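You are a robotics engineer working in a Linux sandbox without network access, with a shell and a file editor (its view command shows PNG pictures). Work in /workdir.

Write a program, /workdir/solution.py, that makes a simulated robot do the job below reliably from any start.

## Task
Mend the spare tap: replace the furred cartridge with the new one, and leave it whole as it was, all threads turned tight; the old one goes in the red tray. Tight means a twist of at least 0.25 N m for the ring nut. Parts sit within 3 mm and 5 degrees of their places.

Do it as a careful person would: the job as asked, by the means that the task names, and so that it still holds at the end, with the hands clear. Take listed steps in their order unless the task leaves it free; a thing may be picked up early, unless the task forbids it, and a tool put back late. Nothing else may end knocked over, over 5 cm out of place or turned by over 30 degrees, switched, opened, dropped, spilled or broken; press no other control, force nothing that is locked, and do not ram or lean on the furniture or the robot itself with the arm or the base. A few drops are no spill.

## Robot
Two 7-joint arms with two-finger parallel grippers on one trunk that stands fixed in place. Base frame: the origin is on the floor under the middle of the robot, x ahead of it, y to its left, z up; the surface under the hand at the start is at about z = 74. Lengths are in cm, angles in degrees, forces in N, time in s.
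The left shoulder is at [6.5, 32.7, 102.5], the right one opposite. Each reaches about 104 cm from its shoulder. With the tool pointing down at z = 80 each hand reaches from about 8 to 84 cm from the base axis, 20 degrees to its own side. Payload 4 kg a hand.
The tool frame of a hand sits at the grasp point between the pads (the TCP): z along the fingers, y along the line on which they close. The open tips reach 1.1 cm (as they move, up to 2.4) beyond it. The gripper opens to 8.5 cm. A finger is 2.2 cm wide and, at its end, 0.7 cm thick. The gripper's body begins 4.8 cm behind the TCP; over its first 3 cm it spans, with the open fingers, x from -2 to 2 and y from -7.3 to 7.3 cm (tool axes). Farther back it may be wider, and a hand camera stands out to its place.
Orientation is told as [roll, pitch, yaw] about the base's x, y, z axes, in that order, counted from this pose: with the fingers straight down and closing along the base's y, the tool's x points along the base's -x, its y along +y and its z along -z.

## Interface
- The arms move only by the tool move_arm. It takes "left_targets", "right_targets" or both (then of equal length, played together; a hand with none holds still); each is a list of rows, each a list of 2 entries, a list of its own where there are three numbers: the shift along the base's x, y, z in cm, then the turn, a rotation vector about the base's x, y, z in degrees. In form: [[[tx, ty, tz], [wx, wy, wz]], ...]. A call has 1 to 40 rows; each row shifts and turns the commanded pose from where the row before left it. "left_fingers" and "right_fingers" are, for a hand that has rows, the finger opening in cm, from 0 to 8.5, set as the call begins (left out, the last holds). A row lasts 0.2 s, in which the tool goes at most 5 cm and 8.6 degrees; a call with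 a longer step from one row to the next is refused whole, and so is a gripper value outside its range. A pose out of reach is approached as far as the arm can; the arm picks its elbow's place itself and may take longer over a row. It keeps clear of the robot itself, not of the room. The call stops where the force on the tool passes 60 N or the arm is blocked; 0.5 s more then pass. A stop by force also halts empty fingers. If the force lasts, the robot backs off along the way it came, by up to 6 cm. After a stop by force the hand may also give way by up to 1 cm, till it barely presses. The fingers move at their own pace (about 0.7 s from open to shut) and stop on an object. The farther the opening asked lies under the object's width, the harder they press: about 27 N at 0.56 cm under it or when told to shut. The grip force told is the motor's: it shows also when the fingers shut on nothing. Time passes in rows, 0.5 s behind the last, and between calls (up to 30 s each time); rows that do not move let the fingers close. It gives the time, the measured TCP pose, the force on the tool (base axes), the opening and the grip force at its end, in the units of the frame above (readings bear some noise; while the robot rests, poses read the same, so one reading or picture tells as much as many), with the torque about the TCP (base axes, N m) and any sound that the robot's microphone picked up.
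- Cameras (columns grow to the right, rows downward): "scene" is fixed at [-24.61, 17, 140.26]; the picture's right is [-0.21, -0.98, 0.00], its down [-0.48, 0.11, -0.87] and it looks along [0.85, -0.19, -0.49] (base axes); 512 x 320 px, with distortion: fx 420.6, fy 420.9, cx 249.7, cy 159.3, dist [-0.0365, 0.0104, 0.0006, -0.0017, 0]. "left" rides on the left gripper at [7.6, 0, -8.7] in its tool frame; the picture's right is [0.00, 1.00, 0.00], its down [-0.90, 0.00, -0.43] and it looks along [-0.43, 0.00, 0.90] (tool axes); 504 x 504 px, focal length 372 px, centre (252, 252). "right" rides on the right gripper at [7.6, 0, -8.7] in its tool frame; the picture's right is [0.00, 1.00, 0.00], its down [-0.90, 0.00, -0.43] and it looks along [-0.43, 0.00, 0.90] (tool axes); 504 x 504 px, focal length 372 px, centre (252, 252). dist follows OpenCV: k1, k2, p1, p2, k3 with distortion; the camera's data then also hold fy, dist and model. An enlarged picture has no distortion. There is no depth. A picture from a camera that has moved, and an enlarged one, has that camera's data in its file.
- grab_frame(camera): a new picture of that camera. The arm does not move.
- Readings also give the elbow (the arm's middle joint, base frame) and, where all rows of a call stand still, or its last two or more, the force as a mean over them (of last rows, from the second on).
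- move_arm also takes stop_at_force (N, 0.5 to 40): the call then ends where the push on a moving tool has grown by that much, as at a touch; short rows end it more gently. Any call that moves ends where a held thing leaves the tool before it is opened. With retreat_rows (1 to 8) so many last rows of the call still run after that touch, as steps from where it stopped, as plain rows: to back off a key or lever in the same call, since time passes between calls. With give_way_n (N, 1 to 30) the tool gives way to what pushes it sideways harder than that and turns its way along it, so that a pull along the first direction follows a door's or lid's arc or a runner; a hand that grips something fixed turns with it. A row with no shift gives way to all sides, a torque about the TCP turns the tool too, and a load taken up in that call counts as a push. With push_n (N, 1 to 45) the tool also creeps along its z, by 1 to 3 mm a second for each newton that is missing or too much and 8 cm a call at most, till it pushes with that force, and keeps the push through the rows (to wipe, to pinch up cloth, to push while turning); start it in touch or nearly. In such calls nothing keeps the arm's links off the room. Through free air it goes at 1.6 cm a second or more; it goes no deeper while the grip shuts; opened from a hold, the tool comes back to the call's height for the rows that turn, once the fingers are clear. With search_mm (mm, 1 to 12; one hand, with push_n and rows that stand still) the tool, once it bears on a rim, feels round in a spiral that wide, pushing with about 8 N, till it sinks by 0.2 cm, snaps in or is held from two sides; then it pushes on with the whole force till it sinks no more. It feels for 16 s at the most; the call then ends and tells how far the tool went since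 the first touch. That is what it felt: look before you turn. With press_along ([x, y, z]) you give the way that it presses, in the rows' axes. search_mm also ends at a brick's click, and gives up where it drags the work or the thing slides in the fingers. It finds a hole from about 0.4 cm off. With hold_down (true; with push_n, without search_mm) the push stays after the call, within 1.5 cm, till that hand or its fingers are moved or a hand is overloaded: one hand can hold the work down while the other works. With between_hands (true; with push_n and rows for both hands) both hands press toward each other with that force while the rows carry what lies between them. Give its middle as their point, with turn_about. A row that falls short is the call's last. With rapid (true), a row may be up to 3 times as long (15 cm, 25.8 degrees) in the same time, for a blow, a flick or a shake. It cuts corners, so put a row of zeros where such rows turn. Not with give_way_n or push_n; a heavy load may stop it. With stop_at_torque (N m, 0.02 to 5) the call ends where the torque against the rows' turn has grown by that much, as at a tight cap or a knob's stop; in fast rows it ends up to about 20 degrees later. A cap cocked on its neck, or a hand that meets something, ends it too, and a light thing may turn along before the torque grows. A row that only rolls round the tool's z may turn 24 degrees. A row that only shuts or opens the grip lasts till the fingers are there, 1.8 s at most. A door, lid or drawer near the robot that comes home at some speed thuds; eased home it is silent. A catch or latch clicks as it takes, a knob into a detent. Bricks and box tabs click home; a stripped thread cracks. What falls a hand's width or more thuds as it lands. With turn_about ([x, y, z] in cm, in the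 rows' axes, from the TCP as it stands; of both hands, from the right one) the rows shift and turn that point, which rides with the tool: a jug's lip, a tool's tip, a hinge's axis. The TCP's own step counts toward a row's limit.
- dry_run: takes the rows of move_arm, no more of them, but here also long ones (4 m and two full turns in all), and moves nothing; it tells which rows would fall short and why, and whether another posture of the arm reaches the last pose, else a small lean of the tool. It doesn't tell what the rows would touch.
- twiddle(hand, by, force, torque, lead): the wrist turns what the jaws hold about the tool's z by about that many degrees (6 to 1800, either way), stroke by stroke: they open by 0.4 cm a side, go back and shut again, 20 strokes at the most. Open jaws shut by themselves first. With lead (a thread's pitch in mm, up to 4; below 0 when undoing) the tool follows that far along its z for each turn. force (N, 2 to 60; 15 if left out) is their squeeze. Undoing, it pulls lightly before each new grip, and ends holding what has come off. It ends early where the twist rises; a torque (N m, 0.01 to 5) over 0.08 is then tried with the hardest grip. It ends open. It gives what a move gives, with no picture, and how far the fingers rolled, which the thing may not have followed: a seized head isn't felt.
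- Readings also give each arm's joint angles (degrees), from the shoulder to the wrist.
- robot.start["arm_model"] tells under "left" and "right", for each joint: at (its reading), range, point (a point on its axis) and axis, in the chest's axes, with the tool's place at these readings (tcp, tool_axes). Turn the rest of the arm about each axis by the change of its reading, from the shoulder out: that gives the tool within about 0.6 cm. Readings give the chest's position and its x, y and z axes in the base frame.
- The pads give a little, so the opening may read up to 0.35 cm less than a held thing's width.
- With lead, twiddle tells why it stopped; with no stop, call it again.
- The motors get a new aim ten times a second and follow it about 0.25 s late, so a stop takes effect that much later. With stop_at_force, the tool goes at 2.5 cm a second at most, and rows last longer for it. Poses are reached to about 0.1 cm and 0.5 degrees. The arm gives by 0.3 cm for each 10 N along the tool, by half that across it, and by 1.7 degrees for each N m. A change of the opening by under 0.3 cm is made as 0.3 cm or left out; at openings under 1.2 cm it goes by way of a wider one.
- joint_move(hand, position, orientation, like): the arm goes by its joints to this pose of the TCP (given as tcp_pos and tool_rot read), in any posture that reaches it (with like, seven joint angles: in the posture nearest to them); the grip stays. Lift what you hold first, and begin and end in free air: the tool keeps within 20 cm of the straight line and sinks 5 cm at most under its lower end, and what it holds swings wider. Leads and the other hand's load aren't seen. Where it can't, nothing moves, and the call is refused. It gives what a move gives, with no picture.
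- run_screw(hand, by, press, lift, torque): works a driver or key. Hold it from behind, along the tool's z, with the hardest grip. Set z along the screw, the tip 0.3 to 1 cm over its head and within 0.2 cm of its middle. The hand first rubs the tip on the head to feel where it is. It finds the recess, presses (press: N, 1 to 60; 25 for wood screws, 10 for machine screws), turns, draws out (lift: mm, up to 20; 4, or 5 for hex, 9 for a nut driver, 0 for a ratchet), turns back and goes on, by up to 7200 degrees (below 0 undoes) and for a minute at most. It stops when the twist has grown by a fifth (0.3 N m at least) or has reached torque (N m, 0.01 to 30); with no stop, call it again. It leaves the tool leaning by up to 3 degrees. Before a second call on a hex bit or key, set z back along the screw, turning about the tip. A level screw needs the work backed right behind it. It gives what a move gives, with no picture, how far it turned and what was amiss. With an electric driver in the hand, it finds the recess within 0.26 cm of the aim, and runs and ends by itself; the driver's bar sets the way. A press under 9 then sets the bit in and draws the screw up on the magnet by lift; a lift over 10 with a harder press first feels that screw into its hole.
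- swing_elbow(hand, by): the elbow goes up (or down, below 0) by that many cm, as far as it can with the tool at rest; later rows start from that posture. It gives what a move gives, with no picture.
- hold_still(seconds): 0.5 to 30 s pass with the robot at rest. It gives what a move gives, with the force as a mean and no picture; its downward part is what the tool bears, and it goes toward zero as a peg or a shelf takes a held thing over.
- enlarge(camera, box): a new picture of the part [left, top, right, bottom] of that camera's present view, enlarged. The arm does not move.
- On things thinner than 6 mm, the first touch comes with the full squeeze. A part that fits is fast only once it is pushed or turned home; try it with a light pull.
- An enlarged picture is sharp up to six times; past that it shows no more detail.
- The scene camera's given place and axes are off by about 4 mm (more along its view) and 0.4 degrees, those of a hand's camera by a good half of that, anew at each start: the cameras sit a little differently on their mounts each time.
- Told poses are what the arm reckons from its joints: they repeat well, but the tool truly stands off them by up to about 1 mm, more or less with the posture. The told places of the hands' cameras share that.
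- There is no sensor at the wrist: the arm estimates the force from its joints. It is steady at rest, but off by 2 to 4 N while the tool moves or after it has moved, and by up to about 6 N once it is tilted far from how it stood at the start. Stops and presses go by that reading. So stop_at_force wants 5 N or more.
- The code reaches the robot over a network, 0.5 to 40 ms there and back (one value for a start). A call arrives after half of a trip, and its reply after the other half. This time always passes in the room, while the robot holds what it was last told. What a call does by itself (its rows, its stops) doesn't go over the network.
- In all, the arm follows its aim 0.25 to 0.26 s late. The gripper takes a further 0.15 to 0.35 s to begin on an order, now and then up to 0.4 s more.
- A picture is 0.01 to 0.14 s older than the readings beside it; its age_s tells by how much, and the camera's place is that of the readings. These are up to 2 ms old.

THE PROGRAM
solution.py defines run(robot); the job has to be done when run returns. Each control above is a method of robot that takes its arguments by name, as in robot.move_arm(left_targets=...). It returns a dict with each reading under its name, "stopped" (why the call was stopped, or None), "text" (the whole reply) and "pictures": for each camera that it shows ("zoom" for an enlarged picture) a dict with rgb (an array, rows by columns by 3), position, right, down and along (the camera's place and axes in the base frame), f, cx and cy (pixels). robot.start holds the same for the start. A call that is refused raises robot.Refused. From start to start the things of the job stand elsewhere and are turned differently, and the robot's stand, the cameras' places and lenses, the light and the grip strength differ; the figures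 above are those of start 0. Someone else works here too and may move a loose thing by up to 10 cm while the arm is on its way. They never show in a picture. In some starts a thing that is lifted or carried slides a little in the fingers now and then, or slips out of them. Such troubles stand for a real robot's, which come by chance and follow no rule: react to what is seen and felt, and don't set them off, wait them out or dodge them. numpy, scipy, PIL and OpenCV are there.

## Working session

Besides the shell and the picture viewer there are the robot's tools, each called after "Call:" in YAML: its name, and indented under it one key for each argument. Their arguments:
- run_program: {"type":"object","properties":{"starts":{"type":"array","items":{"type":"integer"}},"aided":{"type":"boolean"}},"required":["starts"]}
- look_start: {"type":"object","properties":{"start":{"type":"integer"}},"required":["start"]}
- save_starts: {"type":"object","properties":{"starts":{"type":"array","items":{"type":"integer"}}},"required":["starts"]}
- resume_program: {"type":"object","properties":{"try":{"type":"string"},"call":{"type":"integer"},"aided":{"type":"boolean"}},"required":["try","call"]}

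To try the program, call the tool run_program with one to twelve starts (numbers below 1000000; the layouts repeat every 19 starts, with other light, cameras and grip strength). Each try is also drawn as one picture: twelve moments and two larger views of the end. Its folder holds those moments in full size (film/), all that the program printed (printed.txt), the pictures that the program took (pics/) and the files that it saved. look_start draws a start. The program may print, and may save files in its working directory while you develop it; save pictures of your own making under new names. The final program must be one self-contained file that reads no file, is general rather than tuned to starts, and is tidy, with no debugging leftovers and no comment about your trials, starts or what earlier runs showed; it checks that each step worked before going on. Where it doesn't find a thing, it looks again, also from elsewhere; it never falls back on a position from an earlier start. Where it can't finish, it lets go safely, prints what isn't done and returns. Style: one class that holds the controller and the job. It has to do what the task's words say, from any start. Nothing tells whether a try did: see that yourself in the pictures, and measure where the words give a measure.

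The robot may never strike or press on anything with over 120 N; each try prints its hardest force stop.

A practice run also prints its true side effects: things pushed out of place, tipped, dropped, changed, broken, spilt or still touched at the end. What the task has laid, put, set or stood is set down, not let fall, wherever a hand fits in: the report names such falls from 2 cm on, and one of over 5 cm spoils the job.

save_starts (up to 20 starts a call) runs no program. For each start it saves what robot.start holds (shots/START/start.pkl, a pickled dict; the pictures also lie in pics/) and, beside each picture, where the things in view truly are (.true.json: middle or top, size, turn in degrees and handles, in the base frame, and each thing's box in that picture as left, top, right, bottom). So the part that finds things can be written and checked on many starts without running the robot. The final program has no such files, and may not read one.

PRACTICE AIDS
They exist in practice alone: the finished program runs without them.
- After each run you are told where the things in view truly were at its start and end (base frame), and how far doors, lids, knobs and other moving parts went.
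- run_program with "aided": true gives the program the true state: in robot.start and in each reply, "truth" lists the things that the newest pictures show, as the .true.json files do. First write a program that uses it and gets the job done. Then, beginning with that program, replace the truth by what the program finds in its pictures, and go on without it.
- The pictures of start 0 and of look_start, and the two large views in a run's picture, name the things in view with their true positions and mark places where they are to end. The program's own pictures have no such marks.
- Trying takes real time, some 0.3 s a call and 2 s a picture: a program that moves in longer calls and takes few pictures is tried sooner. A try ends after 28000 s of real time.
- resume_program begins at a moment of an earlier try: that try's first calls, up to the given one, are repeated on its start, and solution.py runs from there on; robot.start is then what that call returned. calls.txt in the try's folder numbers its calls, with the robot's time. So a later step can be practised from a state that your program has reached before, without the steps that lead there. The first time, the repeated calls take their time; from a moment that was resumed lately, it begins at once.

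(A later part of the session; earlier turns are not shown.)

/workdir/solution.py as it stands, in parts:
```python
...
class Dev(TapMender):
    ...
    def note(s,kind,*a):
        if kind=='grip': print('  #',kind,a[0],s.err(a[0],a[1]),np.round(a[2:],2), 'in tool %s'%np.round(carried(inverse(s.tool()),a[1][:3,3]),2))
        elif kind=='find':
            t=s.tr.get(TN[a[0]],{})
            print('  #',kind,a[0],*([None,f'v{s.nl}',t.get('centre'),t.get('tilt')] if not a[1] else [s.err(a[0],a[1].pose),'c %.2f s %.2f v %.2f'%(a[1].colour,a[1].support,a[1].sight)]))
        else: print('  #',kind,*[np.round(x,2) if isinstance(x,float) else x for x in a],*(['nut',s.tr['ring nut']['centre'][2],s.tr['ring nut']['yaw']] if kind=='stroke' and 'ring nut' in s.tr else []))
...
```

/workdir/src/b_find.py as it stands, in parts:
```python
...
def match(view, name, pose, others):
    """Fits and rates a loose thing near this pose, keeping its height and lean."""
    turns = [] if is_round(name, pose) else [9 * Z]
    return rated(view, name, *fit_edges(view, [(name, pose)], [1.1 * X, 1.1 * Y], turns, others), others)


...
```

Call:
run_program:
  starts: [64,65,66,67,68,69,70,71,72,73,74,75]
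  aided: true

```text
start 64: the program ran to its end; ended at 524 s after 293 calls; force stops 0; side effects: none; picture: runs/040_start64/film.png
truly, at the start (base frame, cm): new cartridge middle [44.5, 3.3, 77.4], turned 16.0 degrees; ring nut middle [43.9, -7.0, 83.3], turned -45.0 degrees; tap lever middle [41.4, -9.5, 87.4], turned -45.0 degrees; red tray top [33.0, -7.0, 74.4], turned -165.0 degrees; blue caramel jar middle [58.8, -26.8, 76.2], turned -45.0 degrees; red jam jar middle [65.8, -19.7, 76.2], turned -45.0 degrees; brown carton left bottom flap middle [66.3, -39.0, 74.8], turned to 0.0 degrees (shut 90.0, open 0.0); mixer tap leaflet middle [74.9, 11.8, 87.3], turned -43.0 degrees; red tray middle [33.0, -7.0, 75.1], turned -165.0 degrees; striped tea towel middle [48.7, 57.1, 100.8], its own corners [[61.2, 45.9, 88.7], [38.8, 68.1, 87.4], [36.9, 68.0, 89.9], [58.5, 45.8, 88.7]], 6% lying open; brown carton front bottom flap middle [68.2, -41.4, 74.2], turned to 0.0 degrees (shut 90.0, open 0.0); brown carton left wall middle [72.5, -32.8, 74.8], turned to 2.0 degrees (shut 90.0, open 0.0)
truly, at the end (base frame, cm): new cartridge middle [43.9, -7.0, 83.8], turned 22.0 degrees; ring nut middle [43.9, -7.0, 83.3], turned 93.0 degrees; tap lever middle [41.4, -9.5, 87.4], turned -45.0 degrees; furred cartridge middle [33.1, -7.2, 77.8], turned -44.0 degrees; red tray top [33.0, -7.0, 74.4], turned -165.0 degrees; striped tea towel middle [48.7, 57.1, 100.8], its own corners [[61.2, 45.9, 88.7], [38.8, 68.1, 87.4], [36.9, 68.0, 89.9], [58.5, 45.8, 88.7]], 6% lying open
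truly, parts that move: brown carton left bottom flap turns from 90 (shut) to 0 (open) degrees: 0 at the start, 0 to 0 on the way, 0 at the end; brown carton front bottom flap turns from 90 (shut) to 0 (open) degrees: 0 at the start, 0 to 0 on the way, 0 at the end; brown carton left wall turns from 90 (shut) to 0 (open) degrees: 2 at the start, 2 to 2 on the way, 2 at the end; brown carton left top flap turns from 90 (shut) to 0 (open) degrees: 0 at the start, 0 to 0 on the way, 0 at the end; brown carton front top flap turns from 90 (shut) to 0 (open) degrees: 0 at the start, 0 to 0 on the way, 0 at the end; brown carton back bottom flap turns from 90 (shut) to 0 (open) degrees: 0 at the start, 0 to 0 on the way, 0 at the end
 The lever: slip. The tap is mended. right looks 35 cpu 39 grip 38.4 Ez 123.62 Ey -39.51 1.79  inserts 3 twists 0.05 0.14 0.04 0.07 -0.01 0.72 0.57

start 65: the program ran to its end; ended at 536 s after 297 calls; force stops 0; side effects: none; picture: runs/040_start65/film.png
truly, at the start (base frame, cm): new cartridge middle [42.0, -9.2, 77.4], turned -30.0 degrees; ring nut middle [43.9, 0.1, 83.3], turned -45.0 degrees; tap lever middle [41.4, -2.4, 87.4], turned -45.0 degrees; red tray top [62.3, 4.3, 74.4], turned -45.0 degrees; blue caramel jar middle [58.8, -19.7, 76.2], turned -45.0 degrees; brown carton left bottom flap middle [66.4, -31.9, 74.8], turned to 0.0 degrees (shut 90.0, open 0.0); red jam jar middle [65.8, -12.7, 76.2], turned -45.0 degrees; brown carton front bottom flap middle [68.2, -34.3, 74.2], turned to 0.0 degrees (shut 90.0, open 0.0); brown carton left wall middle [72.5, -25.7, 74.8], turned to 2.0 degrees (shut 90.0, open 0.0); red tray middle [62.3, 4.3, 75.1], turned -45.0 degrees; mixer tap leaflet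 middle [75.6, 21.6, 87.3], turned -47.0 degrees; brown carton middle [74.7, -27.9, 74.2], turned -45.0 degrees
truly, at the end (base frame, cm): ring nut middle [43.9, 0.1, 83.3], turned 53.0 degrees; tap lever middle [41.5, -2.4, 87.4], turned -45.0 degrees; furred cartridge middle [62.4, 4.3, 77.8], turned -50.0 degrees; red tray top [62.3, 4.3, 74.4], turned -45.0 degrees
truly, parts that move: brown carton left bottom flap turns from 90 (shut) to 0 (open) degrees: 0 at the start, 0 to 0 on the way, 0 at the end; brown carton front bottom flap turns from 90 (shut) to 0 (open) degrees: 0 at the start, 0 to 0 on the way, 0 at the end; brown carton left wall turns from 90 (shut) to 0 (open) degrees: 2 at the start, 2 to 2 on the way, 2 at the end; brown carton left top flap turns from 90 (shut) to 0 (open) degrees: 0 at the start, 0 to 0 on the way, 0 at the end; brown carton front top flap turns from 90 (shut) to 0 (open) degrees: 0 at the start, 0 to 0 on the way, 0 at the end; brown carton back bottom flap turns from 90 (shut) to 0 (open) degrees: 0 at the start, 0 to 0 on the way, 0 at the end; brown carton back wall turns from 90 (shut) to 0 (open) degrees: 178 at the start, 178 to 178 on the way, 178 at the end
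 The tap is mended. left looks 35 cpu 31 grip 28.8 Ez 122.1 Ey -0.5 38.1  inserts 3 twists 0.07 0.14 0.08 0.17 0.1 0.77 0.47

start 66: the program ran to its end; ended at 569 s after 310 calls; force stops 0; side effects: none; picture: runs/040_start66/film.png
truly, at the start (base frame, cm): new cartridge middle [60.3, -3.8, 77.4], turned 85.0 degrees; ring nut middle [46.0, -3.9, 83.3], turned 0.0 degrees; tap lever middle [46.0, -7.4, 87.4], turned 0.0 degrees; red tray top [43.3, 4.8, 74.4], turned -176.0 degrees; mixer tap leaflet middle [53.7, 24.8, 87.3], turned -8.0 degrees; red tray middle [43.3, 4.8, 75.1], turned -176.0 degrees
truly, at the end (base frame, cm): new cartridge middle [46.0, -3.9, 83.8], turned 100.0 degrees; ring nut middle [46.0, -3.9, 83.3], turned 124.0 degrees; tap lever middle [46.0, -7.4, 87.4], turned 0.0 degrees; furred cartridge middle [43.5, 4.9, 77.8], turned -1.0 degrees; red tray top [43.4, 4.8, 74.4], turned -176.0 degrees; striped tea towel middle [4.0, 44.8, 100.8], its own corners [[20.8, 45.8, 88.7], [-10.7, 45.6, 87.4], [-12.0, 44.2, 89.9], [19.0, 43.7, 88.7]], 6% lying open; mixer tap leaflet middle [53.7, 24.8, 87.3], turned -8.0 degrees
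truly, parts that move: brown carton left wall turns from 90 (shut) to 0 (open) degrees: 2 at the start, 2 to 2 on the way, 2 at the end; brown carton left bottom flap turns from 90 (shut) to 0 (open) degrees: 0 at the start, 0 to 0 on the way, 0 at the end; brown carton left top flap turns from 90 (shut) to 0 (open) degrees: 0 at the start, 0 to 0 on the way, 0 at the end; brown carton front top flap turns from 90 (shut) to 0 (open) degrees: 0 at the start, 0 to 0 on the way, 0 at the end; brown carton front bottom flap turns from 90 (shut) to 0 (open) degrees: 0 at the start, 0 to 0 on the way, 0 at the end; brown carton back bottom flap turns from 90 (shut) to 0 (open) degrees: 0 at the start, 0 to 0 on the way, 0 at the end; brown carton back wall turns from 90 (shut) to 0 (open) degrees: 178 at the start, 178 to 178 on the way, 178 at the end
 The new cartridge: it is no longer where it was seen. The tap is mended. right looks 38 cpu 38 grip 40.1 Ez 118.8 Ey -36.89 -1.0  inserts 3 twists 0.32 0.05 0.1 0.0 0.07 0.8 0.7

start 67: the program ran to its end; ended at 563 s after 298 calls; force stops 0; side effects: none; picture: runs/040_start67/film.png
truly, at the start (base frame, cm): new cartridge middle [56.0, -12.9, 77.4], turned 113.0 degrees; ring nut middle [46.0, -3.9, 83.3], turned 0.0 degrees; tap lever middle [46.0, -7.4, 87.4], turned 0.0 degrees; red tray top [56.0, 12.1, 74.4], turned 0.0 degrees; mixer tap leaflet middle [53.5, 31.5, 87.3], turned 0.0 degrees
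truly, at the end (base frame, cm): new cartridge middle [46.0, -3.8, 83.8], turned 114.0 degrees; ring nut middle [46.0, -3.9, 83.3], turned 129.0 degrees; tap lever middle [46.0, -7.4, 87.5], turned 0.0 degrees; furred cartridge middle [56.3, 12.3, 77.8], turned -5.0 degrees; red tray top [56.0, 12.1, 74.4], turned 0.0 degrees; striped tea towel middle [4.0, 44.8, 100.8], its own corners [[20.8, 45.8, 88.7], [-10.7, 45.5, 87.4], [-12.0, 44.2, 89.9], [18.9, 43.7, 88.7]], 6% lying open; mixer tap leaflet middle [53.5, 31.5, 87.3], turned 0.0 degrees
truly, parts that move: brown carton left wall turns from 90 (shut) to 0 (open) degrees: 2 at the start, 2 to 2 on the way, 2 at the end; brown carton left bottom flap turns from 90 (shut) to 0 (open) degrees: 0 at the start, 0 to 0 on the way, 0 at the end; brown carton left top flap turns from 90 (shut) to 0 (open) degrees: 0 at the start, 0 to 0 on the way, 0 at the end; brown carton front bottom flap turns from 90 (shut) to 0 (open) degrees: 0 at the start, 0 to 0 on the way, 0 at the end; brown carton front top flap turns from 90 (shut) to 0 (open) degrees: 0 at the start, 0 to 0 on the way, 0 at the end; brown carton back wall turns from 90 (shut) to 0 (open) degrees: 178 at the start, 178 to 178 on the way, 178 at the end
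 The tap is mended. right looks 35 cpu 53 grip 38.2 Ez 118.89 Ey -37.59 -0.01  inserts 3 twists 0.05 0.07 -0.05 0.3 0.03 0.53 0.75

start 68: the program ran to its end; ended at 550 s after 299 calls; force stops 0; side effects: none; picture: runs/040_start68/film.png
truly, at the start (base frame, cm): new cartridge middle [41.6, -17.2, 77.4], turned -113.0 degrees; ring nut middle [43.9, -7.0, 83.3], turned -45.0 degrees; tap lever middle [41.4, -9.5, 87.4], turned -45.0 degrees; red tray top [55.7, -7.5, 74.4], turned 81.0 degrees; blue caramel jar middle [58.8, -26.8, 76.2], turned -45.0 degrees
truly, at the end (base frame, cm): new cartridge middle [44.0, -7.0, 83.8], turned -115.0 degrees; ring nut middle [43.9, -7.0, 83.3], turned 98.0 degrees; tap lever middle [41.4, -9.5, 87.4], turned -45.0 degrees; furred cartridge middle [55.7, -7.5, 77.8], turned -25.0 degrees; red tray top [55.7, -7.5, 74.4], turned 81.0 degrees
truly, parts that move: brown carton left wall turns from 90 (shut) to 0 (open) degrees: 2 at the start, 2 to 2 on the way, 2 at the end; brown carton left bottom flap turns from 90 (shut) to 0 (open) degrees: 0 at the start, 0 to 0 on the way, 0 at the end; brown carton left top flap turns from 90 (shut) to 0 (open) degrees: 0 at the start, 0 to 0 on the way, 0 at the end; brown carton front bottom flap turns from 90 (shut) to 0 (open) degrees: 0 at the start, 0 to 0 on the way, 0 at the end; brown carton front top flap turns from 90 (shut) to 0 (open) degrees: 0 at the start, 0 to 0 on the way, 0 at the end; brown carton back bottom flap turns from 90 (shut) to 0 (open) degrees: 0 at the start, 0 to 0 on the way, 0 at the end; brown carton back wall turns from 90 (shut) to 0 (open) degrees: 178 at the start, 178 to 178 on the way, 178 at the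 end
 The tap is mended. right looks 35 cpu 31 grip 25.5 Ez 124.01 Ey -38.7 -0.81  inserts 3 twists 0.01 0.06 0.16 0.06 0.08 0.58 0.43

start 69: the program ran to its end; ended at 573 s after 305 calls; force stops 0; side effects: none; picture: runs/040_start69/film.png
truly, at the start (base frame, cm): new cartridge middle [62.0, 14.1, 77.4], turned 159.0 degrees; ring nut middle [47.4, 3.6, 83.3], turned -45.0 degrees; tap lever middle [45.0, 1.1, 87.4], turned -45.0 degrees; red tray top [60.0, 0.1, 74.4], turned -150.0 degrees; blue caramel jar middle [62.3, -16.2, 76.2], turned -45.0 degrees; red tray middle [60.0, 0.1, 75.1], turned -150.0 degrees; red jam jar middle [69.4, -9.1, 76.2], turned -45.0 degrees
truly, at the end (base frame, cm): ring nut middle [47.4, 3.6, 83.3], turned 44.0 degrees; tap lever middle [45.0, 1.1, 87.4], turned -44.0 degrees; furred cartridge middle [60.1, 0.0, 77.8], turned -51.0 degrees; red tray top [60.0, 0.1, 74.4], turned -150.0 degrees
truly, parts that move: brown carton left wall turns from 90 (shut) to 0 (open) degrees: 2 at the start, 2 to 2 on the way, 2 at the end; brown carton left bottom flap turns from 90 (shut) to 0 (open) degrees: 0 at the start, 0 to 0 on the way, 0 at the end; brown carton left top flap turns from 90 (shut) to 0 (open) degrees: 0 at the start, 0 to 0 on the way, 0 at the end; brown carton front bottom flap turns from 90 (shut) to 0 (open) degrees: 0 at the start, 0 to 0 on the way, 0 at the end; brown carton front top flap turns from 90 (shut) to 0 (open) degrees: 0 at the start, 0 to 0 on the way, 0 at the end
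 The tap is mended. left looks 35 cpu 43 grip 44.5 Ez 124.29 Ey 0.4 35.51  inserts 3 twists 0.23 0.25 0.15 0.07 0.13 0.1 1.0 0.76

start 70: the program ran to its end; ended at 572 s after 320 calls; force stops 0; side effects: none; picture: runs/040_start70/film.png
truly, at the start (base frame, cm): new cartridge middle [33.8, -6.6, 77.4], turned -63.0 degrees; ring nut middle [43.9, -7.0, 83.3], turned -45.0 degrees; tap lever middle [41.4, -9.5, 87.4], turned -45.0 degrees; red tray top [56.4, -8.9, 74.4], turned -4.0 degrees; blue caramel jar middle [58.8, -26.8, 76.2], turned -45.0 degrees
truly, at the end (base frame, cm): new cartridge middle [43.9, -7.0, 83.8], turned -58.0 degrees; ring nut middle [43.9, -7.0, 83.3], turned 109.0 degrees; tap lever middle [41.4, -9.5, 87.4], turned -45.0 degrees; furred cartridge middle [56.4, -9.0, 77.8], turned -49.0 degrees; red tray top [56.4, -8.9, 74.4], turned -4.0 degrees; striped tea towel middle [48.7, 57.1, 100.8], its own corners [[61.2, 45.9, 88.7], [38.8, 68.1, 87.4], [36.9, 68.0, 89.9], [58.5, 45.8, 88.7]], 6% lying open
truly, parts that move: brown carton left wall turns from 90 (shut) to 0 (open) degrees: 2 at the start, 2 to 2 on the way, 2 at the end; brown carton left bottom flap turns from 90 (shut) to 0 (open) degrees: 0 at the start, 0 to 0 on the way, 0 at the end; brown carton left top flap turns from 90 (shut) to 0 (open) degrees: 0 at the start, 0 to 0 on the way, 0 at the end; brown carton front bottom flap turns from 90 (shut) to 0 (open) degrees: 0 at the start, 0 to 0 on the way, 0 at the end; brown carton front top flap turns from 90 (shut) to 0 (open) degrees: 0 at the start, 0 to 0 on the way, 0 at the end; brown carton back bottom flap turns from 90 (shut) to 0 (open) degrees: 0 at the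 start, 0 to 0 on the way, 0 at the end; brown carton back wall turns from 90 (shut) to 0 (open) degrees: 178 at the start, 178 to 178 on the way, 178 at the end
 The ring nut: slip. The tap is mended. right looks 40 cpu 38 grip 23.6 Ez 123.99 Ey -37.4 0.11  inserts 4 twists 0.19 0.19 0.09 0.02 0.09 0.61 0.53

start 71: the program ran to its end; ended at 576 s after 310 calls; force stops 0; side effects: none; picture: runs/040_start71/film.png
truly, at the start (base frame, cm): new cartridge middle [60.4, 8.5, 77.4], turned -79.0 degrees; ring nut middle [46.0, -3.9, 83.3], turned 0.0 degrees; tap lever middle [46.0, -7.4, 87.4], turned 0.0 degrees; red tray top [46.7, 5.9, 74.4], turned -15.0 degrees; mixer tap leaflet middle [53.3, 24.6, 87.3], turned 2.0 degrees; red tray middle [46.7, 5.9, 75.1], turned -15.0 degrees
truly, at the end (base frame, cm): ring nut middle [46.0, -3.9, 83.3], turned -35.0 degrees; tap lever middle [46.0, -7.4, 87.4], turned 0.0 degrees; furred cartridge middle [46.6, 6.1, 77.8], turned 10.0 degrees; red tray top [46.7, 5.9, 74.4], turned -15.0 degrees; striped tea towel middle [4.0, 44.8, 100.8], its own corners [[20.8, 45.8, 88.7], [-10.7, 45.5, 87.4], [-12.0, 44.2, 89.9], [18.9, 43.7, 88.7]], 6% lying open; mixer tap leaflet middle [53.3, 24.6, 87.3], turned 2.0 degrees
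truly, parts that move: brown carton left wall turns from 90 (shut) to 0 (open) degrees: 2 at the start, 2 to 2 on the way, 2 at the end; brown carton left bottom flap turns from 90 (shut) to 0 (open) degrees: 0 at the start, 0 to 0 on the way, 0 at the end; brown carton left top flap turns from 90 (shut) to 0 (open) degrees: 0 at the start, 0 to 0 on the way, 0 at the end; brown carton front bottom flap turns from 90 (shut) to 0 (open) degrees: 0 at the start, 0 to 0 on the way, 0 at the end; brown carton front top flap turns from 90 (shut) to 0 (open) degrees: 0 at the start, 0 to 0 on the way, 0 at the end; brown carton back wall turns from 90 (shut) to 0 (open) degrees: 178 at the start, 178 to 178 on the way, 178 at the end; brown carton back top flap turns from 90 (shut) to 0 (open) degrees: 0 at the start, 0 to 0 on the way, 0 at the end
 The new cartridge: it is no longer where it was seen. The tap is mended. left looks 38 cpu 38 grip 30.6 Ez 119.9 Ey -4.29 34.18  inserts 3 twists 0.06 0.14 0.23 -0.05 0.04 0.56 0.44

start 72: the program ran to its end; ended at 559 s after 301 calls; force stops 0; side effects: none; picture: runs/040_start72/film.png
truly, at the start (base frame, cm): new cartridge middle [51.0, -19.8, 77.4], turned 3.0 degrees; ring nut middle [43.9, -7.0, 83.3], turned -45.0 degrees; tap lever middle [41.4, -9.5, 87.4], turned -45.0 degrees; red tray top [62.3, -2.8, 74.4], turned -45.0 degrees; blue caramel jar middle [58.8, -26.8, 76.2], turned -45.0 degrees; mixer tap leaflet middle [73.9, 12.4, 87.3], turned -41.0 degrees; red tray middle [62.3, -2.8, 75.1], turned -45.0 degrees; brown carton left bottom flap middle [66.3, -39.0, 74.8], turned to 0.0 degrees (shut 90.0, open 0.0); red jam jar middle [65.8, -19.7, 76.2], turned -45.0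 degrees
truly, at the end (base frame, cm): new cartridge middle [44.0, -7.0, 83.8], turned -3.0 degrees; ring nut middle [43.9, -7.0, 83.3], turned 51.0 degrees; tap lever middle [41.4, -9.4, 87.4], turned -46.0 degrees; furred cartridge middle [62.6, -2.8, 77.8], turned -34.0 degrees; red tray top [62.3, -2.8, 74.4], turned -45.0 degrees; striped tea towel middle [48.7, 57.1, 100.8], its own corners [[61.2, 45.9, 88.7], [38.8, 68.1, 87.4], [36.9, 68.0, 89.9], [58.5, 45.8, 88.7]], 6% lying open
truly, parts that move: brown carton left bottom flap turns from 90 (shut) to 0 (open) degrees: 0 at the start, 0 to 0 on the way, 0 at the end; brown carton left wall turns from 90 (shut) to 0 (open) degrees: 2 at the start, 2 to 2 on the way, 2 at the end; brown carton left top flap turns from 90 (shut) to 0 (open) degrees: 0 at the start, 0 to 0 on the way, 0 at the end; brown carton front bottom flap turns from 90 (shut) to 0 (open) degrees: 0 at the start, 0 to 0 on the way, 0 at the end; brown carton front top flap turns from 90 (shut) to 0 (open) degrees: 0 at the start, 0 to 0 on the way, 0 at the end; brown carton back wall turns from 90 (shut) to 0 (open) degrees: 178 at the start, 178 to 178 on the way, 178 at the end; brown carton back bottom flap turns from 90 (shut) to 0 (open) degrees: 0 at the start, 0 to 0 on the way, 0 at the end
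 The tap is mended. right looks 35 cpu 39 grip 40.4 Ez 123.61 Ey -39.12 -0.5  inserts 3 twists 0.16 0.05 0.27 0.02 0.13 0.63 0.79

start 73: the program ran to its end; ended at 535 s after 297 calls; force stops 0; side effects: none; picture: runs/040_start73/film.png
truly, at the start (base frame, cm): new cartridge middle [53.3, -14.3, 77.4], turned -101.0 degrees; ring nut middle [43.9, 0.1, 83.3], turned -45.0 degrees; tap lever middle [41.4, -2.4, 87.4], turned -45.0 degrees; red tray top [54.9, 0.2, 74.4], turned -96.0 degrees; blue caramel jar middle [58.8, -19.7, 76.2], turned -45.0 degrees; red tray middle [54.9, 0.2, 75.1], turned -96.0 degrees; mixer tap leaflet middle [76.0, 20.8, 87.3], turned -45.0 degrees
truly, at the end (base frame, cm): new cartridge middle [43.9, 0.0, 83.8], turned -106.0 degrees; ring nut middle [43.9, 0.1, 83.3], turned -39.0 degrees; tap lever middle [41.4, -2.4, 87.4], turned -45.0 degrees; furred cartridge middle [54.9, 0.2, 77.8], turned -43.0 degrees; red tray top [54.9, 0.2, 74.4], turned -96.0 degrees; striped tea towel middle [48.7, 64.2, 100.8], its own corners [[61.2, 53.0, 88.7], [38.8, 75.1, 87.4], [36.9, 75.1, 89.9], [58.5, 52.8, 88.7]], 6% lying open
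truly, parts that move: brown carton left wall turns from 90 (shut) to 0 (open) degrees: 2 at the start, 2 to 2 on the way, 2 at the end; brown carton left bottom flap turns from 90 (shut) to 0 (open) degrees: 0 at the start, 0 to 0 on the way, 0 at the end; brown carton left top flap turns from 90 (shut) to 0 (open) degrees: 0 at the start, 0 to 0 on the way, 0 at the end; brown carton front bottom flap turns from 90 (shut) to 0 (open) degrees: 0 at the start, 0 to 0 on the way, 0 at the end; brown carton front top flap turns from 90 (shut) to 0 (open) degrees: 0 at the start, 0 to 0 on the way, 0 at the end; brown carton back top flap turns from 90 (shut) to 0 (open) degrees: 0 at the start, 0 to 0 on the way, 0 at the end
 The tap is mended. right looks 35 cpu 30 grip 32.3 Ez 121.31 Ey -38.99 0.9  inserts 3 twists 0.18 0.02 0.08 0.04 -0.02 0.57 0.48

start 74: the program ran to its end; ended at 458 s after 51 calls; force stops 0; side effects: mt lever on the floor; picture: runs/040_start74/film.png
truly, at the start (base frame, cm): new cartridge middle [37.6, 0.3, 77.4], turned -169.0 degrees; ring nut middle [51.0, 0.1, 83.3], turned -45.0 degrees; tap lever middle [48.5, -2.4, 87.4], turned -45.0 degrees; red tray top [63.8, -6.0, 74.4], turned 128.0 degrees; mixer tap leaflet middle [74.0, 12.0, 87.3], turned -46.0 degrees
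truly, at the end (base frame, cm): new cartridge middle [37.6, 0.3, 77.4], turned -169.0 degrees; ring nut middle [51.0, 0.1, 83.3], turned -45.0 degrees; tap lever middle [12.2, 88.5, 1.6], turned 55.0 degrees; furred cartridge middle [51.0, 0.1, 83.8], turned -45.0 degrees; red tray top [63.8, -6.0, 74.4], turned 128.0 degrees; striped tea towel middle [55.7, 64.2, 100.8], its own corners [[68.3, 53.0, 88.7], [45.9, 75.1, 87.4], [44.0, 75.1, 89.9], [65.5, 52.8, 88.7]], 6% lying open
truly, parts that move: brown carton left wall turns from 90 (shut) to 0 (open) degrees: 2 at the start, 2 to 2 on the way, 2 at the end; brown carton left bottom flap turns from 90 (shut) to 0 (open) degrees: 0 at the start, 0 to 0 on the way, 0 at the end; brown carton left top flap turns from 90 (shut) to 0 (open) degrees: 0 at the start, 0 to 0 on the way, 0 at the end; brown carton front bottom flap turns from 90 (shut) to 0 (open) degrees: 0 at the start, 0 to 0 on the way, 0 at the end
 The lever: slip. Stopped: the lever was not found. right looks 19 cpu 401 grip 23.7 Ez 129.7 Ey -32.29 -11.39  inserts 0 twists

start 75: the program ran to its end; ended at 528 s after 295 calls; force stops 0; side effects: none; picture: runs/040_start75/film.png
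truly, at the start (base frame, cm): new cartridge middle [44.4, -10.0, 77.4], turned -149.0 degrees; ring nut middle [43.9, 0.1, 83.3], turned -45.0 degrees; tap lever middle [41.4, -2.4, 87.4], turned -45.0 degrees; red tray top [54.8, -3.3, 74.4], turned -127.0 degrees; blue caramel jar middle [58.8, -19.7, 76.2], turned -45.0 degrees
truly, at the end (base frame, cm): new cartridge middle [43.9, 0.1, 83.8], turned -154.0 degrees; ring nut middle [43.9, 0.1, 83.3], turned 79.0 degrees; tap lever middle [41.5, -2.4, 87.4], turned -44.0 degrees; furred cartridge middle [54.9, -3.3, 77.8], turned -47.0 degrees; red tray top [54.8, -3.3, 74.4], turned -127.0 degrees
truly, parts that move: brown carton left wall turns from 90 (shut) to 0 (open) degrees: 2 at the start, 2 to 2 on the way, 2 at the end; brown carton left bottom flap turns from 90 (shut) to 0 (open) degrees: 0 at the start, 0 to 0 on the way, 0 at the end; brown carton left top flap turns from 90 (shut) to 0 (open) degrees: 0 at the start, 0 to 0 on the way, 0 at the end; brown carton front bottom flap turns from 90 (shut) to 0 (open) degrees: 0 at the start, 0 to 0 on the way, 0 at the end; brown carton front top flap turns from 90 (shut) to 0 (open) degrees: 0 at the start, 0 to 0 on the way, 0 at the end; brown carton back bottom flap turns from 90 (shut) to 0 (open) degrees: 0 at the start, 0 to 0 on the way, 0 at the end; brown carton back wall turns from 90 (shut) to 0 (open) degrees: 178 at the start, 178 to 178 on the way, 178 at the end
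 The tap is mended. right looks 35 cpu 30 grip 35.5 Ez 120.18 Ey -38.9 4.49  inserts 3 twists 0.27 -0.01 0.0 0.03 0.03 0.81 0.69
```

```bash
cd /workdir && cp -r src tmp/src_040 && head -60 runs/040_start74/log.txt | cut -c1-260
```

```text
    v01 survey
    v02 survey
  1   11.1 clear_arm/rise           l [42.81, 16.83, 109.79] [-0.1, 0.0, 0.0] F [0.0, 0.0, 0.0] Mz -0.01 g 8.51 J [11, 86, 145] E [18, 35, 143] 
  2   12.0 survey/clear_arm         l [38.3, 16.84, 111.32] [0.0, -0.2, 0.0] F [0.6, -0.2, -0.1] Mz 0.0 g 8.51 J [7, 86, 146] E [13, 35, 144] 
  3   15.0 survey/clear_arm         l [28.02, 32.07, 112.03] [-0.1, 0.2, 90.3] F [-0.6, -0.1, 0.4] Mz -0.19 g 8.51 J [-6, 90, 99] E [-3, 28, 143] 
  4   17.5 visit/travel             r [51.15, -0.39, 103.92] [-0.3, 0.1, -34.1] F [0.2, 2.5, 1.0] Mz 0.01 g 8.51 J [19, 89, 98] E [31, -24, 135] 
  5   22.4 visit/travel             r [51.19, -0.46, 94.97] [0.1, 0.1, -34.0] F [-0.9, 3.1, -0.7] Mz -0.06 g 8.51 J [21, 74, 96] E [32, -24, 134] 
    v03 sight_tap
  7   28.2 visit/travel             r [51.18, -0.21, 94.96] [0.1, -0.3, -144.3] F [-0.2, 3.0, -1.9] Mz -0.11 g 8.51 J [3, 72, -2] E [28, -19, 136] 
    v04 sight_tap
  9   33.0 visit/travel             r [50.71, 0.08, 95.01] [0.0, -0.2, 105.8] F [0.3, 1.9, -0.7] Mz 0.05 g 8.51 J [-14, 73, -101] E [24, -14, 135] 
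    v05 sight_tap
  # tap [50.88  0.22] yaws [-134.7, -134.2, -133.5] mount [ 0.07 -0.35 -0.55] res [[0.01, -0.0, 0.02], [-0.08, -0.03, -0.22], [0.01, -0.09, 0.19]] true [51.0, 0.1, 83.3]
 11   36.0 visit/travel             r [50.81, 0.09, 94.45] [0.1, -0.2, 135.7] F [-1.2, 2.6, -1.5] Mz 0.08 g 8.51 J [-9, 72, -74] E [25, -15, 135] 
    v06 locate
  # find lever v6 at [51.   0.2 85.4] tilt 0 err [-0.03  0.11  0.  ] eyaw -0.4 c 0.78 s 0.66 v 1.00
 13   40.3 reach/travel             r [50.89, -0.0, 94.51] [0.0, 0.1, -135.4] F [0.0, 1.9, -0.5] Mz 0.01 g 6.41 J [5, 71, 5] E [28, -20, 136] 
 14   42.0 reach/travel             r [50.84, 0.03, 91.53] [0.1, 0.0, -135.4] F [0.9, 4.0, 0.1] Mz 0.08 g 6.41 J [6, 67, 4] E [29, -19, 135] 
 15   44.2 _run_code/take           r [50.86, 0.05, 87.8] [0.1, 0.0, -135.4] F [0.3, 1.2, 0.6] Mz -0.04 g 6.41 J [6, 62, 4] E [30, -18, 134] 
 16   44.9 take/settle_on           r [50.96, 0.18, 87.95] [0.1, 0.1, -135.4] F [-0.1, 1.9, -0.5] Mz -0.21 g 6.44 J [6, 62, 4] E [30, -18, 134] 
 17   45.6 take/settle_on           r [50.97, 0.17, 87.96] [0.1, 0.1, -135.4] F [0.0, 1.9, -0.6] Mz -0.21 g 6.44 J [6, 62, 4] E [30, -18, 134] 
 18   47.9 close_on/set_fingers     r [50.95, 0.21, 87.95] [-0.2, -0.1, -135.4] F [-0.3, 0.6, 2.0] Mz 0.07 g 4.2 J [6, 62, 4] E [30, -18, 133] 
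 19   51.4 take/rise                r [50.97, 0.17, 89.39] [-0.3, -0.2, -135.4] F [-2.3, 0.6, -1.9] Mz -0.1 g 4.2 J [6, 64, 4] E [30, -19, 134] >> heard: pop
 20   53.0 travel/rise              r [50.91, 0.14, 92.92] [-0.2, -0.1, -135.4] F [-0.9, 1.2, -1.2] Mz -0.07 g 4.2 J [5, 69, 5] E [29, -19, 135] 
 21   55.8 reach/travel             r [50.8, 9.19, 92.82] [0.0, -0.1, -48.3] F [-1.2, 2.3, -2.1] Mz -0.07 g 2.72 J [21, 79, 77] E [34, -16, 130] >> stopped in row 12 (right hand): the held thing left the tool; the commanded pose is now the measured one
 22   57.7 let_go/set_fingers       r [50.82, 9.18, 92.79] [0.1, -0.1, -48.3] F [0.8, 1.4, -0.3] Mz -0.15 g 6.44 J [21, 79, 77] E [34, -16, 130] >> heard: thud, thud, thud
The lever: it slipped out of the fingers; trying again.
 23   58.9 visit/travel             r [50.81, 9.17, 93.05] [0.1, -0.1, -48.3] F [-1.4, 1.5, -2.2] Mz -0.11 g 8.51 J [21, 79, 77] E [33, -16, 130] 
    v07 locate
  # find lever None v7 [12.2, 88.5, 1.6] 90
 25   90.5 visit/travel             r [50.73, 9.16, 106.04] [0.1, 0.0, -48.2] F [-0.5, 1.1, -0.5] Mz 0.01 g 8.51 J [20, 101, 81] E [32, -15, 131] 
    v08 locate
  # find lever None v8 [12.2, 88.5, 1.6] 90
 27  126.6 visit/travel             r [50.76, 9.15, 106.05] [-0.1, -0.1, 91.7] F [-0.3, 0.5, -1.8] Mz 0.01 g 8.51 J [-7, 100, -129] E [28, -11, 131] 
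    v09 locate
  # find lever None v9 [12.2, 88.5, 1.6] 90
 29  154.5 visit/travel             r [50.82, 9.13, 106.07] [-0.1, 0.0, -148.4] F [0.7, 3.1, -0.8] Mz -0.06 g 8.51 J [7, 100, -14] E [30, -13, 131] 
    v10 locate
  # find lever None v10 [12.2, 88.5, 1.6] 90
 31  187.6 visit/travel             r [50.86, 0.25, 97.05] [-0.1, -0.1, -48.3] F [-1.0, 1.4, -0.3] Mz -0.03 g 8.51 J [21, 78, 81] E [32, -24, 134] 
    v11 locate
  # find lever None v11 [12.2, 88.5, 1.6] 90
 33  223.0 visit/travel             r [50.9, 0.18, 97.08] [-0.2, -0.2, 91.7] F [-0.1, 1.9, 0.5] Mz -0.09 g 8.51 J [-12, 76, -116] E [24, -15, 136] 
    v12 locate
  # find lever None v12 [12.2, 88.5, 1.6] 90
 35  256.6 visit/travel             r [50.95, 0.18, 97.0] [0.1, 0.1, -148.3] F [-0.2, 2.0, -1.0] Mz -0.14 g 8.51 J [6, 75, -9] E [28, -20, 136] 
    v13 locate
  # find lever None v13 [12.2, 88.5, 1.6] 90
 37  289.7 visit/travel             r [42.09, 2.0, 108.08] [-0.1, 0.1, -45.1] F [-0.1, 1.7, -2.0] Mz -0.06 g 8.51 J [17, 90, 79] E [25, -24, 139] 
    v14 locate
  # find lever None v14 [12.2, 88.5, 1.6] 90
 39  321.4 visit/travel             r [48.07, 8.05, 108.07] [-0.2, 0.1, -90.4] F [-0.6, 1.9, -1.6] Mz -0.09 g 8.51 J [15, 100, 39] E [29, -16, 134] 
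    v15 locate
  # find lever None v15 [12.2, 88.5, 1.6] 90
 41  354.4 visit/travel             r [56.09, -7.97, 108.07] [0.0, 0.0, 179.8] F [-2.7, 2.1, -0.8] Mz -0.05 g 8.51 J [2, 94, -28] E [29, -23, 136] 
    v16 locate
  # find lever None v16 [12.2, 88.5, 1.6] 90
 43  386.6 visit/travel             r [44.1, -17.95, 108.11] [-0.3, 0.1, 109.9] F [0.8, 2.7, -0.3] Mz 0.02 g 8.51 J [-2, 82, -89] E [15, -29, 143] 
    v17 locate
  # find lever None v17 [12.2, 88.5, 1.6] 90
```

View /workdir/runs/040_start74/film.png

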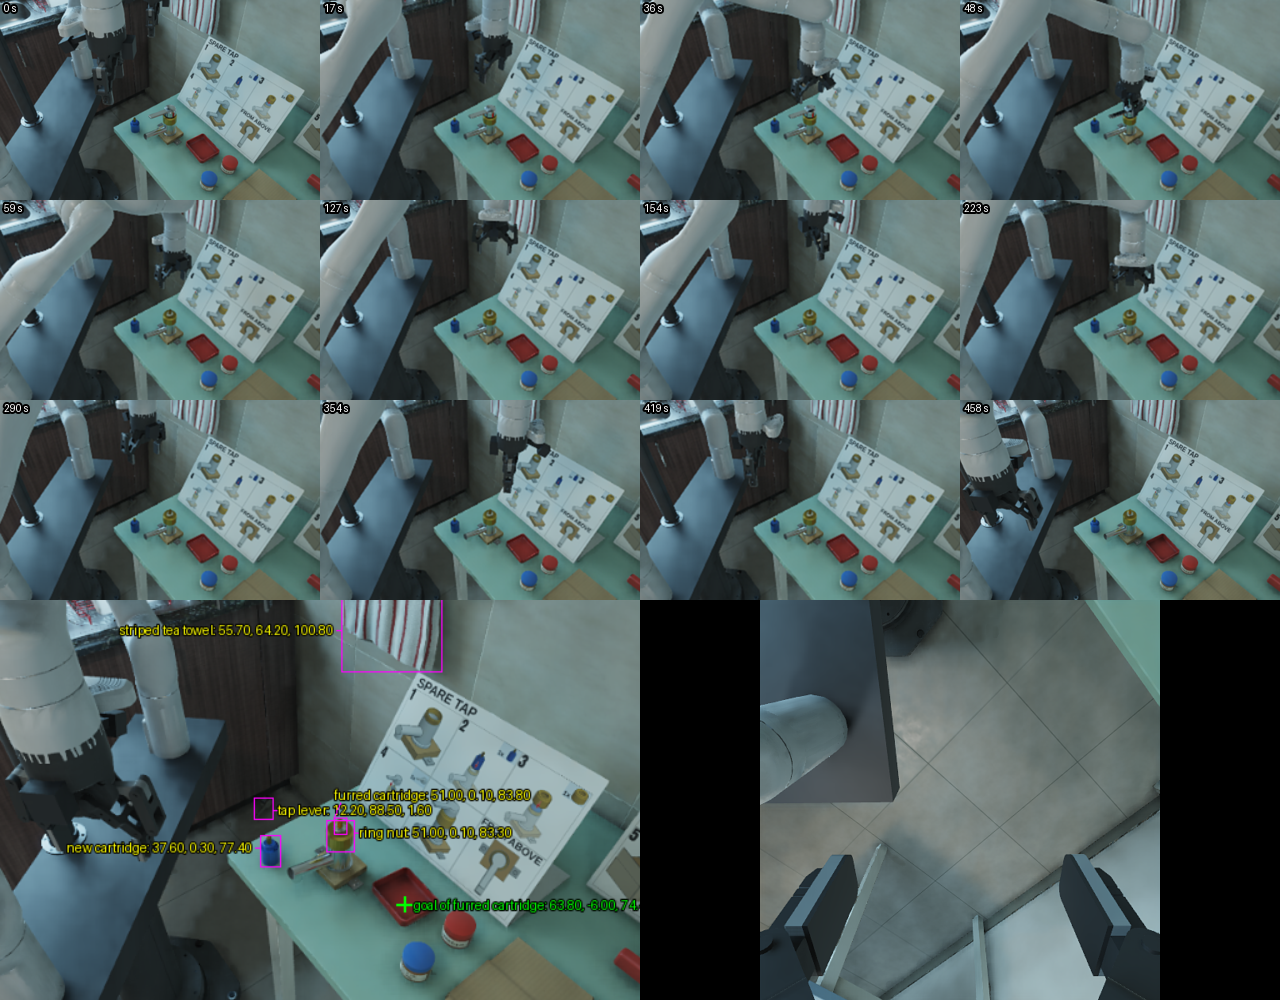

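```bash
cd /workdir && cat > tmp/slips.py <<'E'
import glob,re,numpy as np,os
for d in sorted(glob.glob('runs/*')):
    p=d+'/log.txt'
    if not os.path.exists(p): continue
    L=open(p).read().split('\n')
    tap=None;tclose=None
    for i,l in enumerate(L):
        m=re.match(r'\s+# tap \[\s*([-\d.]+)\s+([-\d.]+)\s*\] yaws \[([-\d.]+)',l)
        if m: tap=np.array([float(m[1]),float(m[2])]); ty=float(m[3])
        m=re.match(r'\s*\d+\s+([\d.]+) close_on',l)
        if m: tclose=float(m[1]); iclose=i
        m=re.match(r'The (lever|ring nut|old cartridge|new cartridge): it slipped',l)
        if m and tap is not None:
            name=m[1]
            j=i-2
            while not re.match(r'\s*\d+\s+[\d.]+ ',L[j]): j-=1
            mm=re.match(r'\s*\d+\s+([\d.]+) (\S+)\s+\w \[([^\]]*)\]',L[j]); pos=np.array(eval(mm[3]))
            m0=re.match(r'\s*\d+\s+([\d.]+) (\S+)\s+\w \[([^\]]*)\]',L[iclose]); p0=np.array(eval(m0[3]))
            rest=None
            for k in range(i,min(i+40,len(L))):
                if '# find '+name in L[k]:
                    a=re.search(r'None v\d+ \[([^\]]*)\]',L[k]); b=re.search(r' at \[([^\]]*)\] tilt (\d+)',L[k])
                    if b: rest=np.array([float(x) for x in b[1].split()]); tl=b[2]; break
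                    if a: rest=np.array(eval(a[1])); tl='?'
            f=np.array([np.cos(np.radians(ty)),np.sin(np.radians(ty))]); s=np.array([f[1],-f[0]])
            loc=lambda q:(8-(q[:2]-tap)@f,15-(q[:2]-tap)@s)
            print(d[5:],name[:9].ljust(9),'t %.1f'%(float(mm[1])-tclose),mm[2][:18].ljust(18),'from',np.round(p0[2]-74,1),'h %.1f'%(pos[2]-74),'moved %.1f'%np.linalg.norm((pos-p0)[:2]),'edge %.0f %.0f'%loc(pos),*(['rest %.0f %.0f'%loc(rest),'z %.0f'%(rest[2]-74),'d %.1f'%np.linalg.norm((rest-pos)[:2]),'tilt',tl] if rest is not None else []))
E
python3 tmp/slips.py
```

```text
024_start19 new cartr t 3.0 travel/rise        from 5.0 h 19.1 moved 0.1 edge 24 14 rest 23 12 z 0 d 1.2 tilt 0
025_start2 lever     t 12.1 pass_over/travel   from 13.9 h 16.4 moved 14.3 edge 22 11 rest 25 -48 z -72 d 59.1 tilt ?
025_start4 lever     t 11.5 pass_over/travel   from 13.9 h 19.0 moved 9.0 edge 16 12 rest 21 48 z 2 d 35.9 tilt 90
025_start5 lever     t 10.9 pass_over/travel   from 13.7 h 19.0 moved 4.8 edge 12 12 rest 11 13 z 0 d 0.9 tilt 0
026_start2 lever     t 13.7 pass_over/travel   from 14.0 h 6.8 moved 12.8 edge 18 7 rest 21 14 z 3 d 7.9 tilt 173
026_start2 ring nut  t 23.9 pass_over/travel   from 11.0 h 6.6 moved 9.3 edge 1 21 rest -4 20 z 0 d 5.1 tilt 0
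026_start2 old cartr t 15.1 pass_over/travel   from 11.8 h 6.9 moved 7.9 edge 3 9 rest -0 9 z 0 d 3.1 tilt 0
026_start2 new cartr t 14.1 hold_over/travel   from 5.0 h 7.4 moved 12.5 edge 27 11 rest 25 14 z 0 d 3.7 tilt 0
026_start2 ring nut  t 18.6 hold_over/travel   from 3.0 h 5.7 moved 19.8 edge 17 13 rest 28 14 z 3 d 11.5 tilt 180
026_start4 lever     t 18.5 pass_over/travel   from 14.0 h 5.8 moved 9.8 edge 18 15 rest 19 14 z 0 d 1.5 tilt 0
026_start4 ring nut  t 23.1 pass_over/travel   from 11.0 h 6.9 moved 13.5 edge 5 28 rest 6 29 z 0 d 1.3 tilt 0
026_start4 old cartr t 17.0 pass_over/travel   from 11.5 h 7.2 moved 12.5 edge 9 27 rest 7 30 z 2 d 3.3 tilt 90
027_start4 lever     t 22.6 pass_over/travel   from 13.9 h 5.4 moved 14.3 edge 22 13 rest 23 16 z 0 d 2.9 tilt 0
027_start4 ring nut  t 33.1 pass_over/travel   from 11.1 h 5.9 moved 12.7 edge 5 27 rest -1 38 z 3 d 12.4 tilt 180
027_start4 old cartr t 22.7 pass_over/travel   from 11.5 h 7.2 moved 10.8 edge 17 9 rest 17 7 z 0 d 1.8 tilt 0
027_start4 new cartr t 22.8 hold_over/travel   from 5.0 h 5.4 moved 4.3 edge 0 27 rest 2 28 z 2 d 2.0 tilt 90
027_start4 ring nut  t 10.5 hold_over/travel   from 2.7 h 17.3 moved 24.8 edge 8 16 rest 8 15 z 9 d 0.4 tilt 45
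027_start4 lever     t 19.2 hold_over/travel   from 2.6 h 7.5 moved 1.8 edge 20 11 rest 22 10 z 2 d 2.1 tilt 90
027_start6 lever     t 26.4 pass_over/travel   from 13.9 h 5.8 moved 15.4 edge 3 29 rest 4 29 z 0 d 1.8 tilt 0
027_start6 ring nut  t 42.3 pass_over/travel   from 11.2 h 5.8 moved 12.7 edge -2 7 rest 3 4 z 0 d 5.7 tilt 0
027_start6 old cartr t 27.7 pass_over/travel   from 11.5 h 5.5 moved 10.7 edge 14 6 rest 18 9 z 0 d 5.1 tilt 0
027_start6 new cartr t 25.8 hold_over/travel   from 5.0 h 5.7 moved 3.3 edge 19 16 rest 21 18 z 0 d 2.9 tilt 0
027_start6 ring nut  t 16.8 hold_over/travel   from 2.7 h 18.4 moved 17.4 edge 16 11 rest 22 3 z 0 d 10.2 tilt 0
027_start6 lever     t 18.1 hold_over/travel   from 2.7 h 18.0 moved 19.3 edge 16 15 rest 24 15 z 0 d 8.6 tilt 0
027_start9 lever     t 25.0 pass_over/travel   from 13.7 h 6.3 moved 10.6 edge 12 25 rest 15 24 z 0 d 3.5 tilt 0
027_start9 ring nut  t 27.9 pass_over/travel   from 11.0 h 6.1 moved 13.5 edge -3 23 rest 2 23 z 0 d 4.5 tilt 0
027_start9 old cartr t 20.8 pass_over/travel   from 11.4 h 6.2 moved 15.3 edge -4 5 rest -1 5 z 0 d 3.4 tilt 0
027_start9 new cartr t 20.1 hold_over/travel   from 5.0 h 7.2 moved 1.3 edge 9 28 rest 8 31 z 0 d 3.1 tilt 0
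027_start9 ring nut  t 23.7 hold_over/travel   from 2.7 h 4.6 moved 0.9 edge 2 28 rest 3 30 z 0 d 2.4 tilt 0
027_start9 lever     t 19.2 hold_over/travel   from 2.6 h 5.9 moved 15.5 edge 4 30 rest -5 24 z 3 d 11.5 tilt 173
030_start51 lever     t 7.0 reach/travel       from 13.9 h 19.0 moved 13.6 edge 22 14 rest 27 23 z 0 d 10.5 tilt 0
030_start51 lever     t 10.9 reach/travel       from 2.8 h 12.4 moved 10.6 edge 21 14 rest 17 19 z 3 d 7.0 tilt 173
030_start51 lever     t 7.8 reach/travel       from 4.0 h 19.1 moved 9.6 edge 24 12 rest 24 5 z 0 d 6.2 tilt 0
032_start40 ring nut  t 21.0 reach/travel       from 10.9 h 5.9 moved 12.0 edge -0 24 rest -0 24 z 0 d 0.1 tilt 0
032_start41 ring nut  t 3.0 travel/rise        from 2.6 h 19.0 moved 0.0 edge -0 6 rest -0 7 z 0 d 0.2 tilt 0
032_start49 lever     t 5.1 travel/rise        from 14.1 h 19.0 moved 0.1 edge 8 15 rest -4 27 z 3 d 16.7 tilt 173
034_start49 ring nut  t 11.9 reach/travel       from 11.0 h 19.4 moved 14.9 edge 2 28 rest 10 44 z 3 d 18.1 tilt 90
035_start51 lever     t 7.0 reach/travel       from 13.9 h 19.0 moved 8.3 edge 16 14 rest 22 16 z 3 d 6.0 tilt 173
035_start51 lever     t 3.6 travel/rise        from 3.8 h 18.3 moved 0.1 edge 20 6 rest 23 3 z 3 d 3.8 tilt 173
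035_start55 lever     t 2.7 travel/rise        from 2.6 h 14.8 moved 0.1 edge 2 29 rest -7 28 z 3 d 8.6 tilt 173
035_start55 lever     t 38.5 travel/rise        from 3.9 h 19.0 moved 28.7 edge 16 10 rest 4 9 z 3 d 12.2 tilt 173
035_start55 lever     t 3.3 travel/rise        from 3.8 h 15.1 moved 0.0 edge 15 3 rest 14 4 z 2 d 1.9 tilt 90
035_start58 lever     t 6.6 reach/travel       from 14.0 h 19.1 moved 11.8 edge 19 12 rest 30 22 z 2 d 14.8 tilt 90
035_start62 lever     t 5.7 reach/travel       from 13.8 h 19.0 moved 0.5 edge 8 15 rest 6 23 z 3 d 8.2 tilt 173
037_start45 lever     t 16.7 reach/travel       from 3.7 h 19.0 moved 3.7 edge 18 20 rest 23 19 z 3 d 5.3 tilt 173
038_start45 lever     t 20.5 reach/travel       from 3.7 h 13.4 moved 6.7 edge 25 20 rest 33 14 z 2 d 10.1 tilt 90
039_start47 lever     t 8.9 travel/rise        from 4.0 h 19.1 moved 0.0 edge 1 28 rest 3 21 z 0 d 7.8 tilt 0
040_start64 lever     t 15.6 hold_over/settle_o from 14.1 h 5.6 moved 15.0 edge 23 19 rest 21 20 z 0 d 1.9 tilt 0
040_start70 ring nut  t 3.2 travel/rise        from 2.7 h 19.0 moved 0.1 edge 2 29 rest 6 29 z 0 d 4.0 tilt 0
040_start74 lever     t 7.9 reach/travel       from 14.0 h 18.8 moved 9.0 edge 14 9 rest 44 -75 z -72 d 88.2 tilt ?
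```

```bash
cd /workdir && cat dev/ed.py && cat > dev/final.sh <<'E'
#!/bin/bash
cd /workdir; cat src/a_head.py src/b_find.py src/c_job.py | grep -v 'self\.note(' > solution.py
python3 -c "import solution"; rm -rf __pycache__
E
bash dev/final.sh; awk '{ if (length($0)>120) n++; if (length($0)>m) m=length($0)} END {print n, m}' solution.py; python3 - <<'E'
import ast,re
s=open('/workdir/solution.py').read()
t=ast.parse(s)
names=[n.name for n in ast.walk(t) if isinstance(n,ast.FunctionDef)]+[x.id for n in t.body if isinstance(n,ast.Assign) for x in ast.walk(n.targets[0]) if isinstance(x,ast.Name)]
print([n for n in names if len(re.findall(r'\b'+n+r'\b',s))<2])
for n in ast.walk(t):
    if isinstance(n,ast.FunctionDef):
        st={x.id for x in ast.walk(n) if isinstance(x,ast.Name) and isinstance(x.ctx,ast.Store)}|{a.arg for a in n.args.args}
        ld={x.id for x in ast.walk(n) if isinstance(x,ast.Name) and isinstance(x.ctx,ast.Load)}
        u=st-ld-{'_','self'}
        if u: print(n.name,u)
print([n.name for n in ast.walk(t) if isinstance(n,ast.FunctionDef) and not ast.get_docstring(n)])
E
awk 'length($0)>120 {print FILENAME":"FNR": "length($0)}' src/*.py | tr '\n' ' '
```

```text
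def edit(p,*pairs):
    s=open(p).read()
    for a,b in pairs:
        assert s.count(a)==1,(a,s.count(a))
        s=s.replace(a,b)
    open(p,'w').write(s)
def cut(p,a,b,new):
    s=open(p).read(); i=s.index(a); j=s.index(b,i); open(p,'w').write(s[:i]+new+s[j:])
J='src/c_job.py'; F='src/b_find.py'; H='src/a_head.py'
22 133
['run', '__init__']
tray_goals {'name'}
['shifted', 'carried', 'inverse', 'bearing', 'heading', 'wrapped', 'tilt', 'ring', 'outline', 'inside', 'project', 'silhouette', 'grown', 'edge_tensor', 'share', 'is_plain', 'assembled', 'tool_yaw', 'tool_lean', 'camera_pose', 'run', 'line', 'refined', '__init__', 'call', 'told', 'aim', 'shoulder', 'rise', 'set_fingers', 'tray_goals', 'tap_goals', 'on_tap', 'look', 'middle', 'grips', 'close_on', 'height_over', 'fit_cartridge', 'fit_nut', 'set_aside', 'in_tray', 'seated', 'take_in']
src/a_head.py:86: 123 src/a_head.py:271: 122 src/a_head.py:290: 133 src/b_find.py:48: 133 src/b_find.py:70: 124 src/b_find.py:96: 132 src/b_find.py:139: 123 src/b_find.py:184: 125 src/c_job.py:98: 126 src/c_job.py:117: 121 src/c_job.py:172: 122 src/c_job.py:264: 124 src/c_job.py:325: 126 src/c_job.py:354: 121 src/c_job.py:361: 122 src/c_job.py:540: 124 src/c_job.py:565: 130 src/c_job.py:628: 123 src/c_job.py:674: 121 src/c_job.py:683: 125 src/c_job.py:773: 128 src/c_job.py:844: 124 
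```

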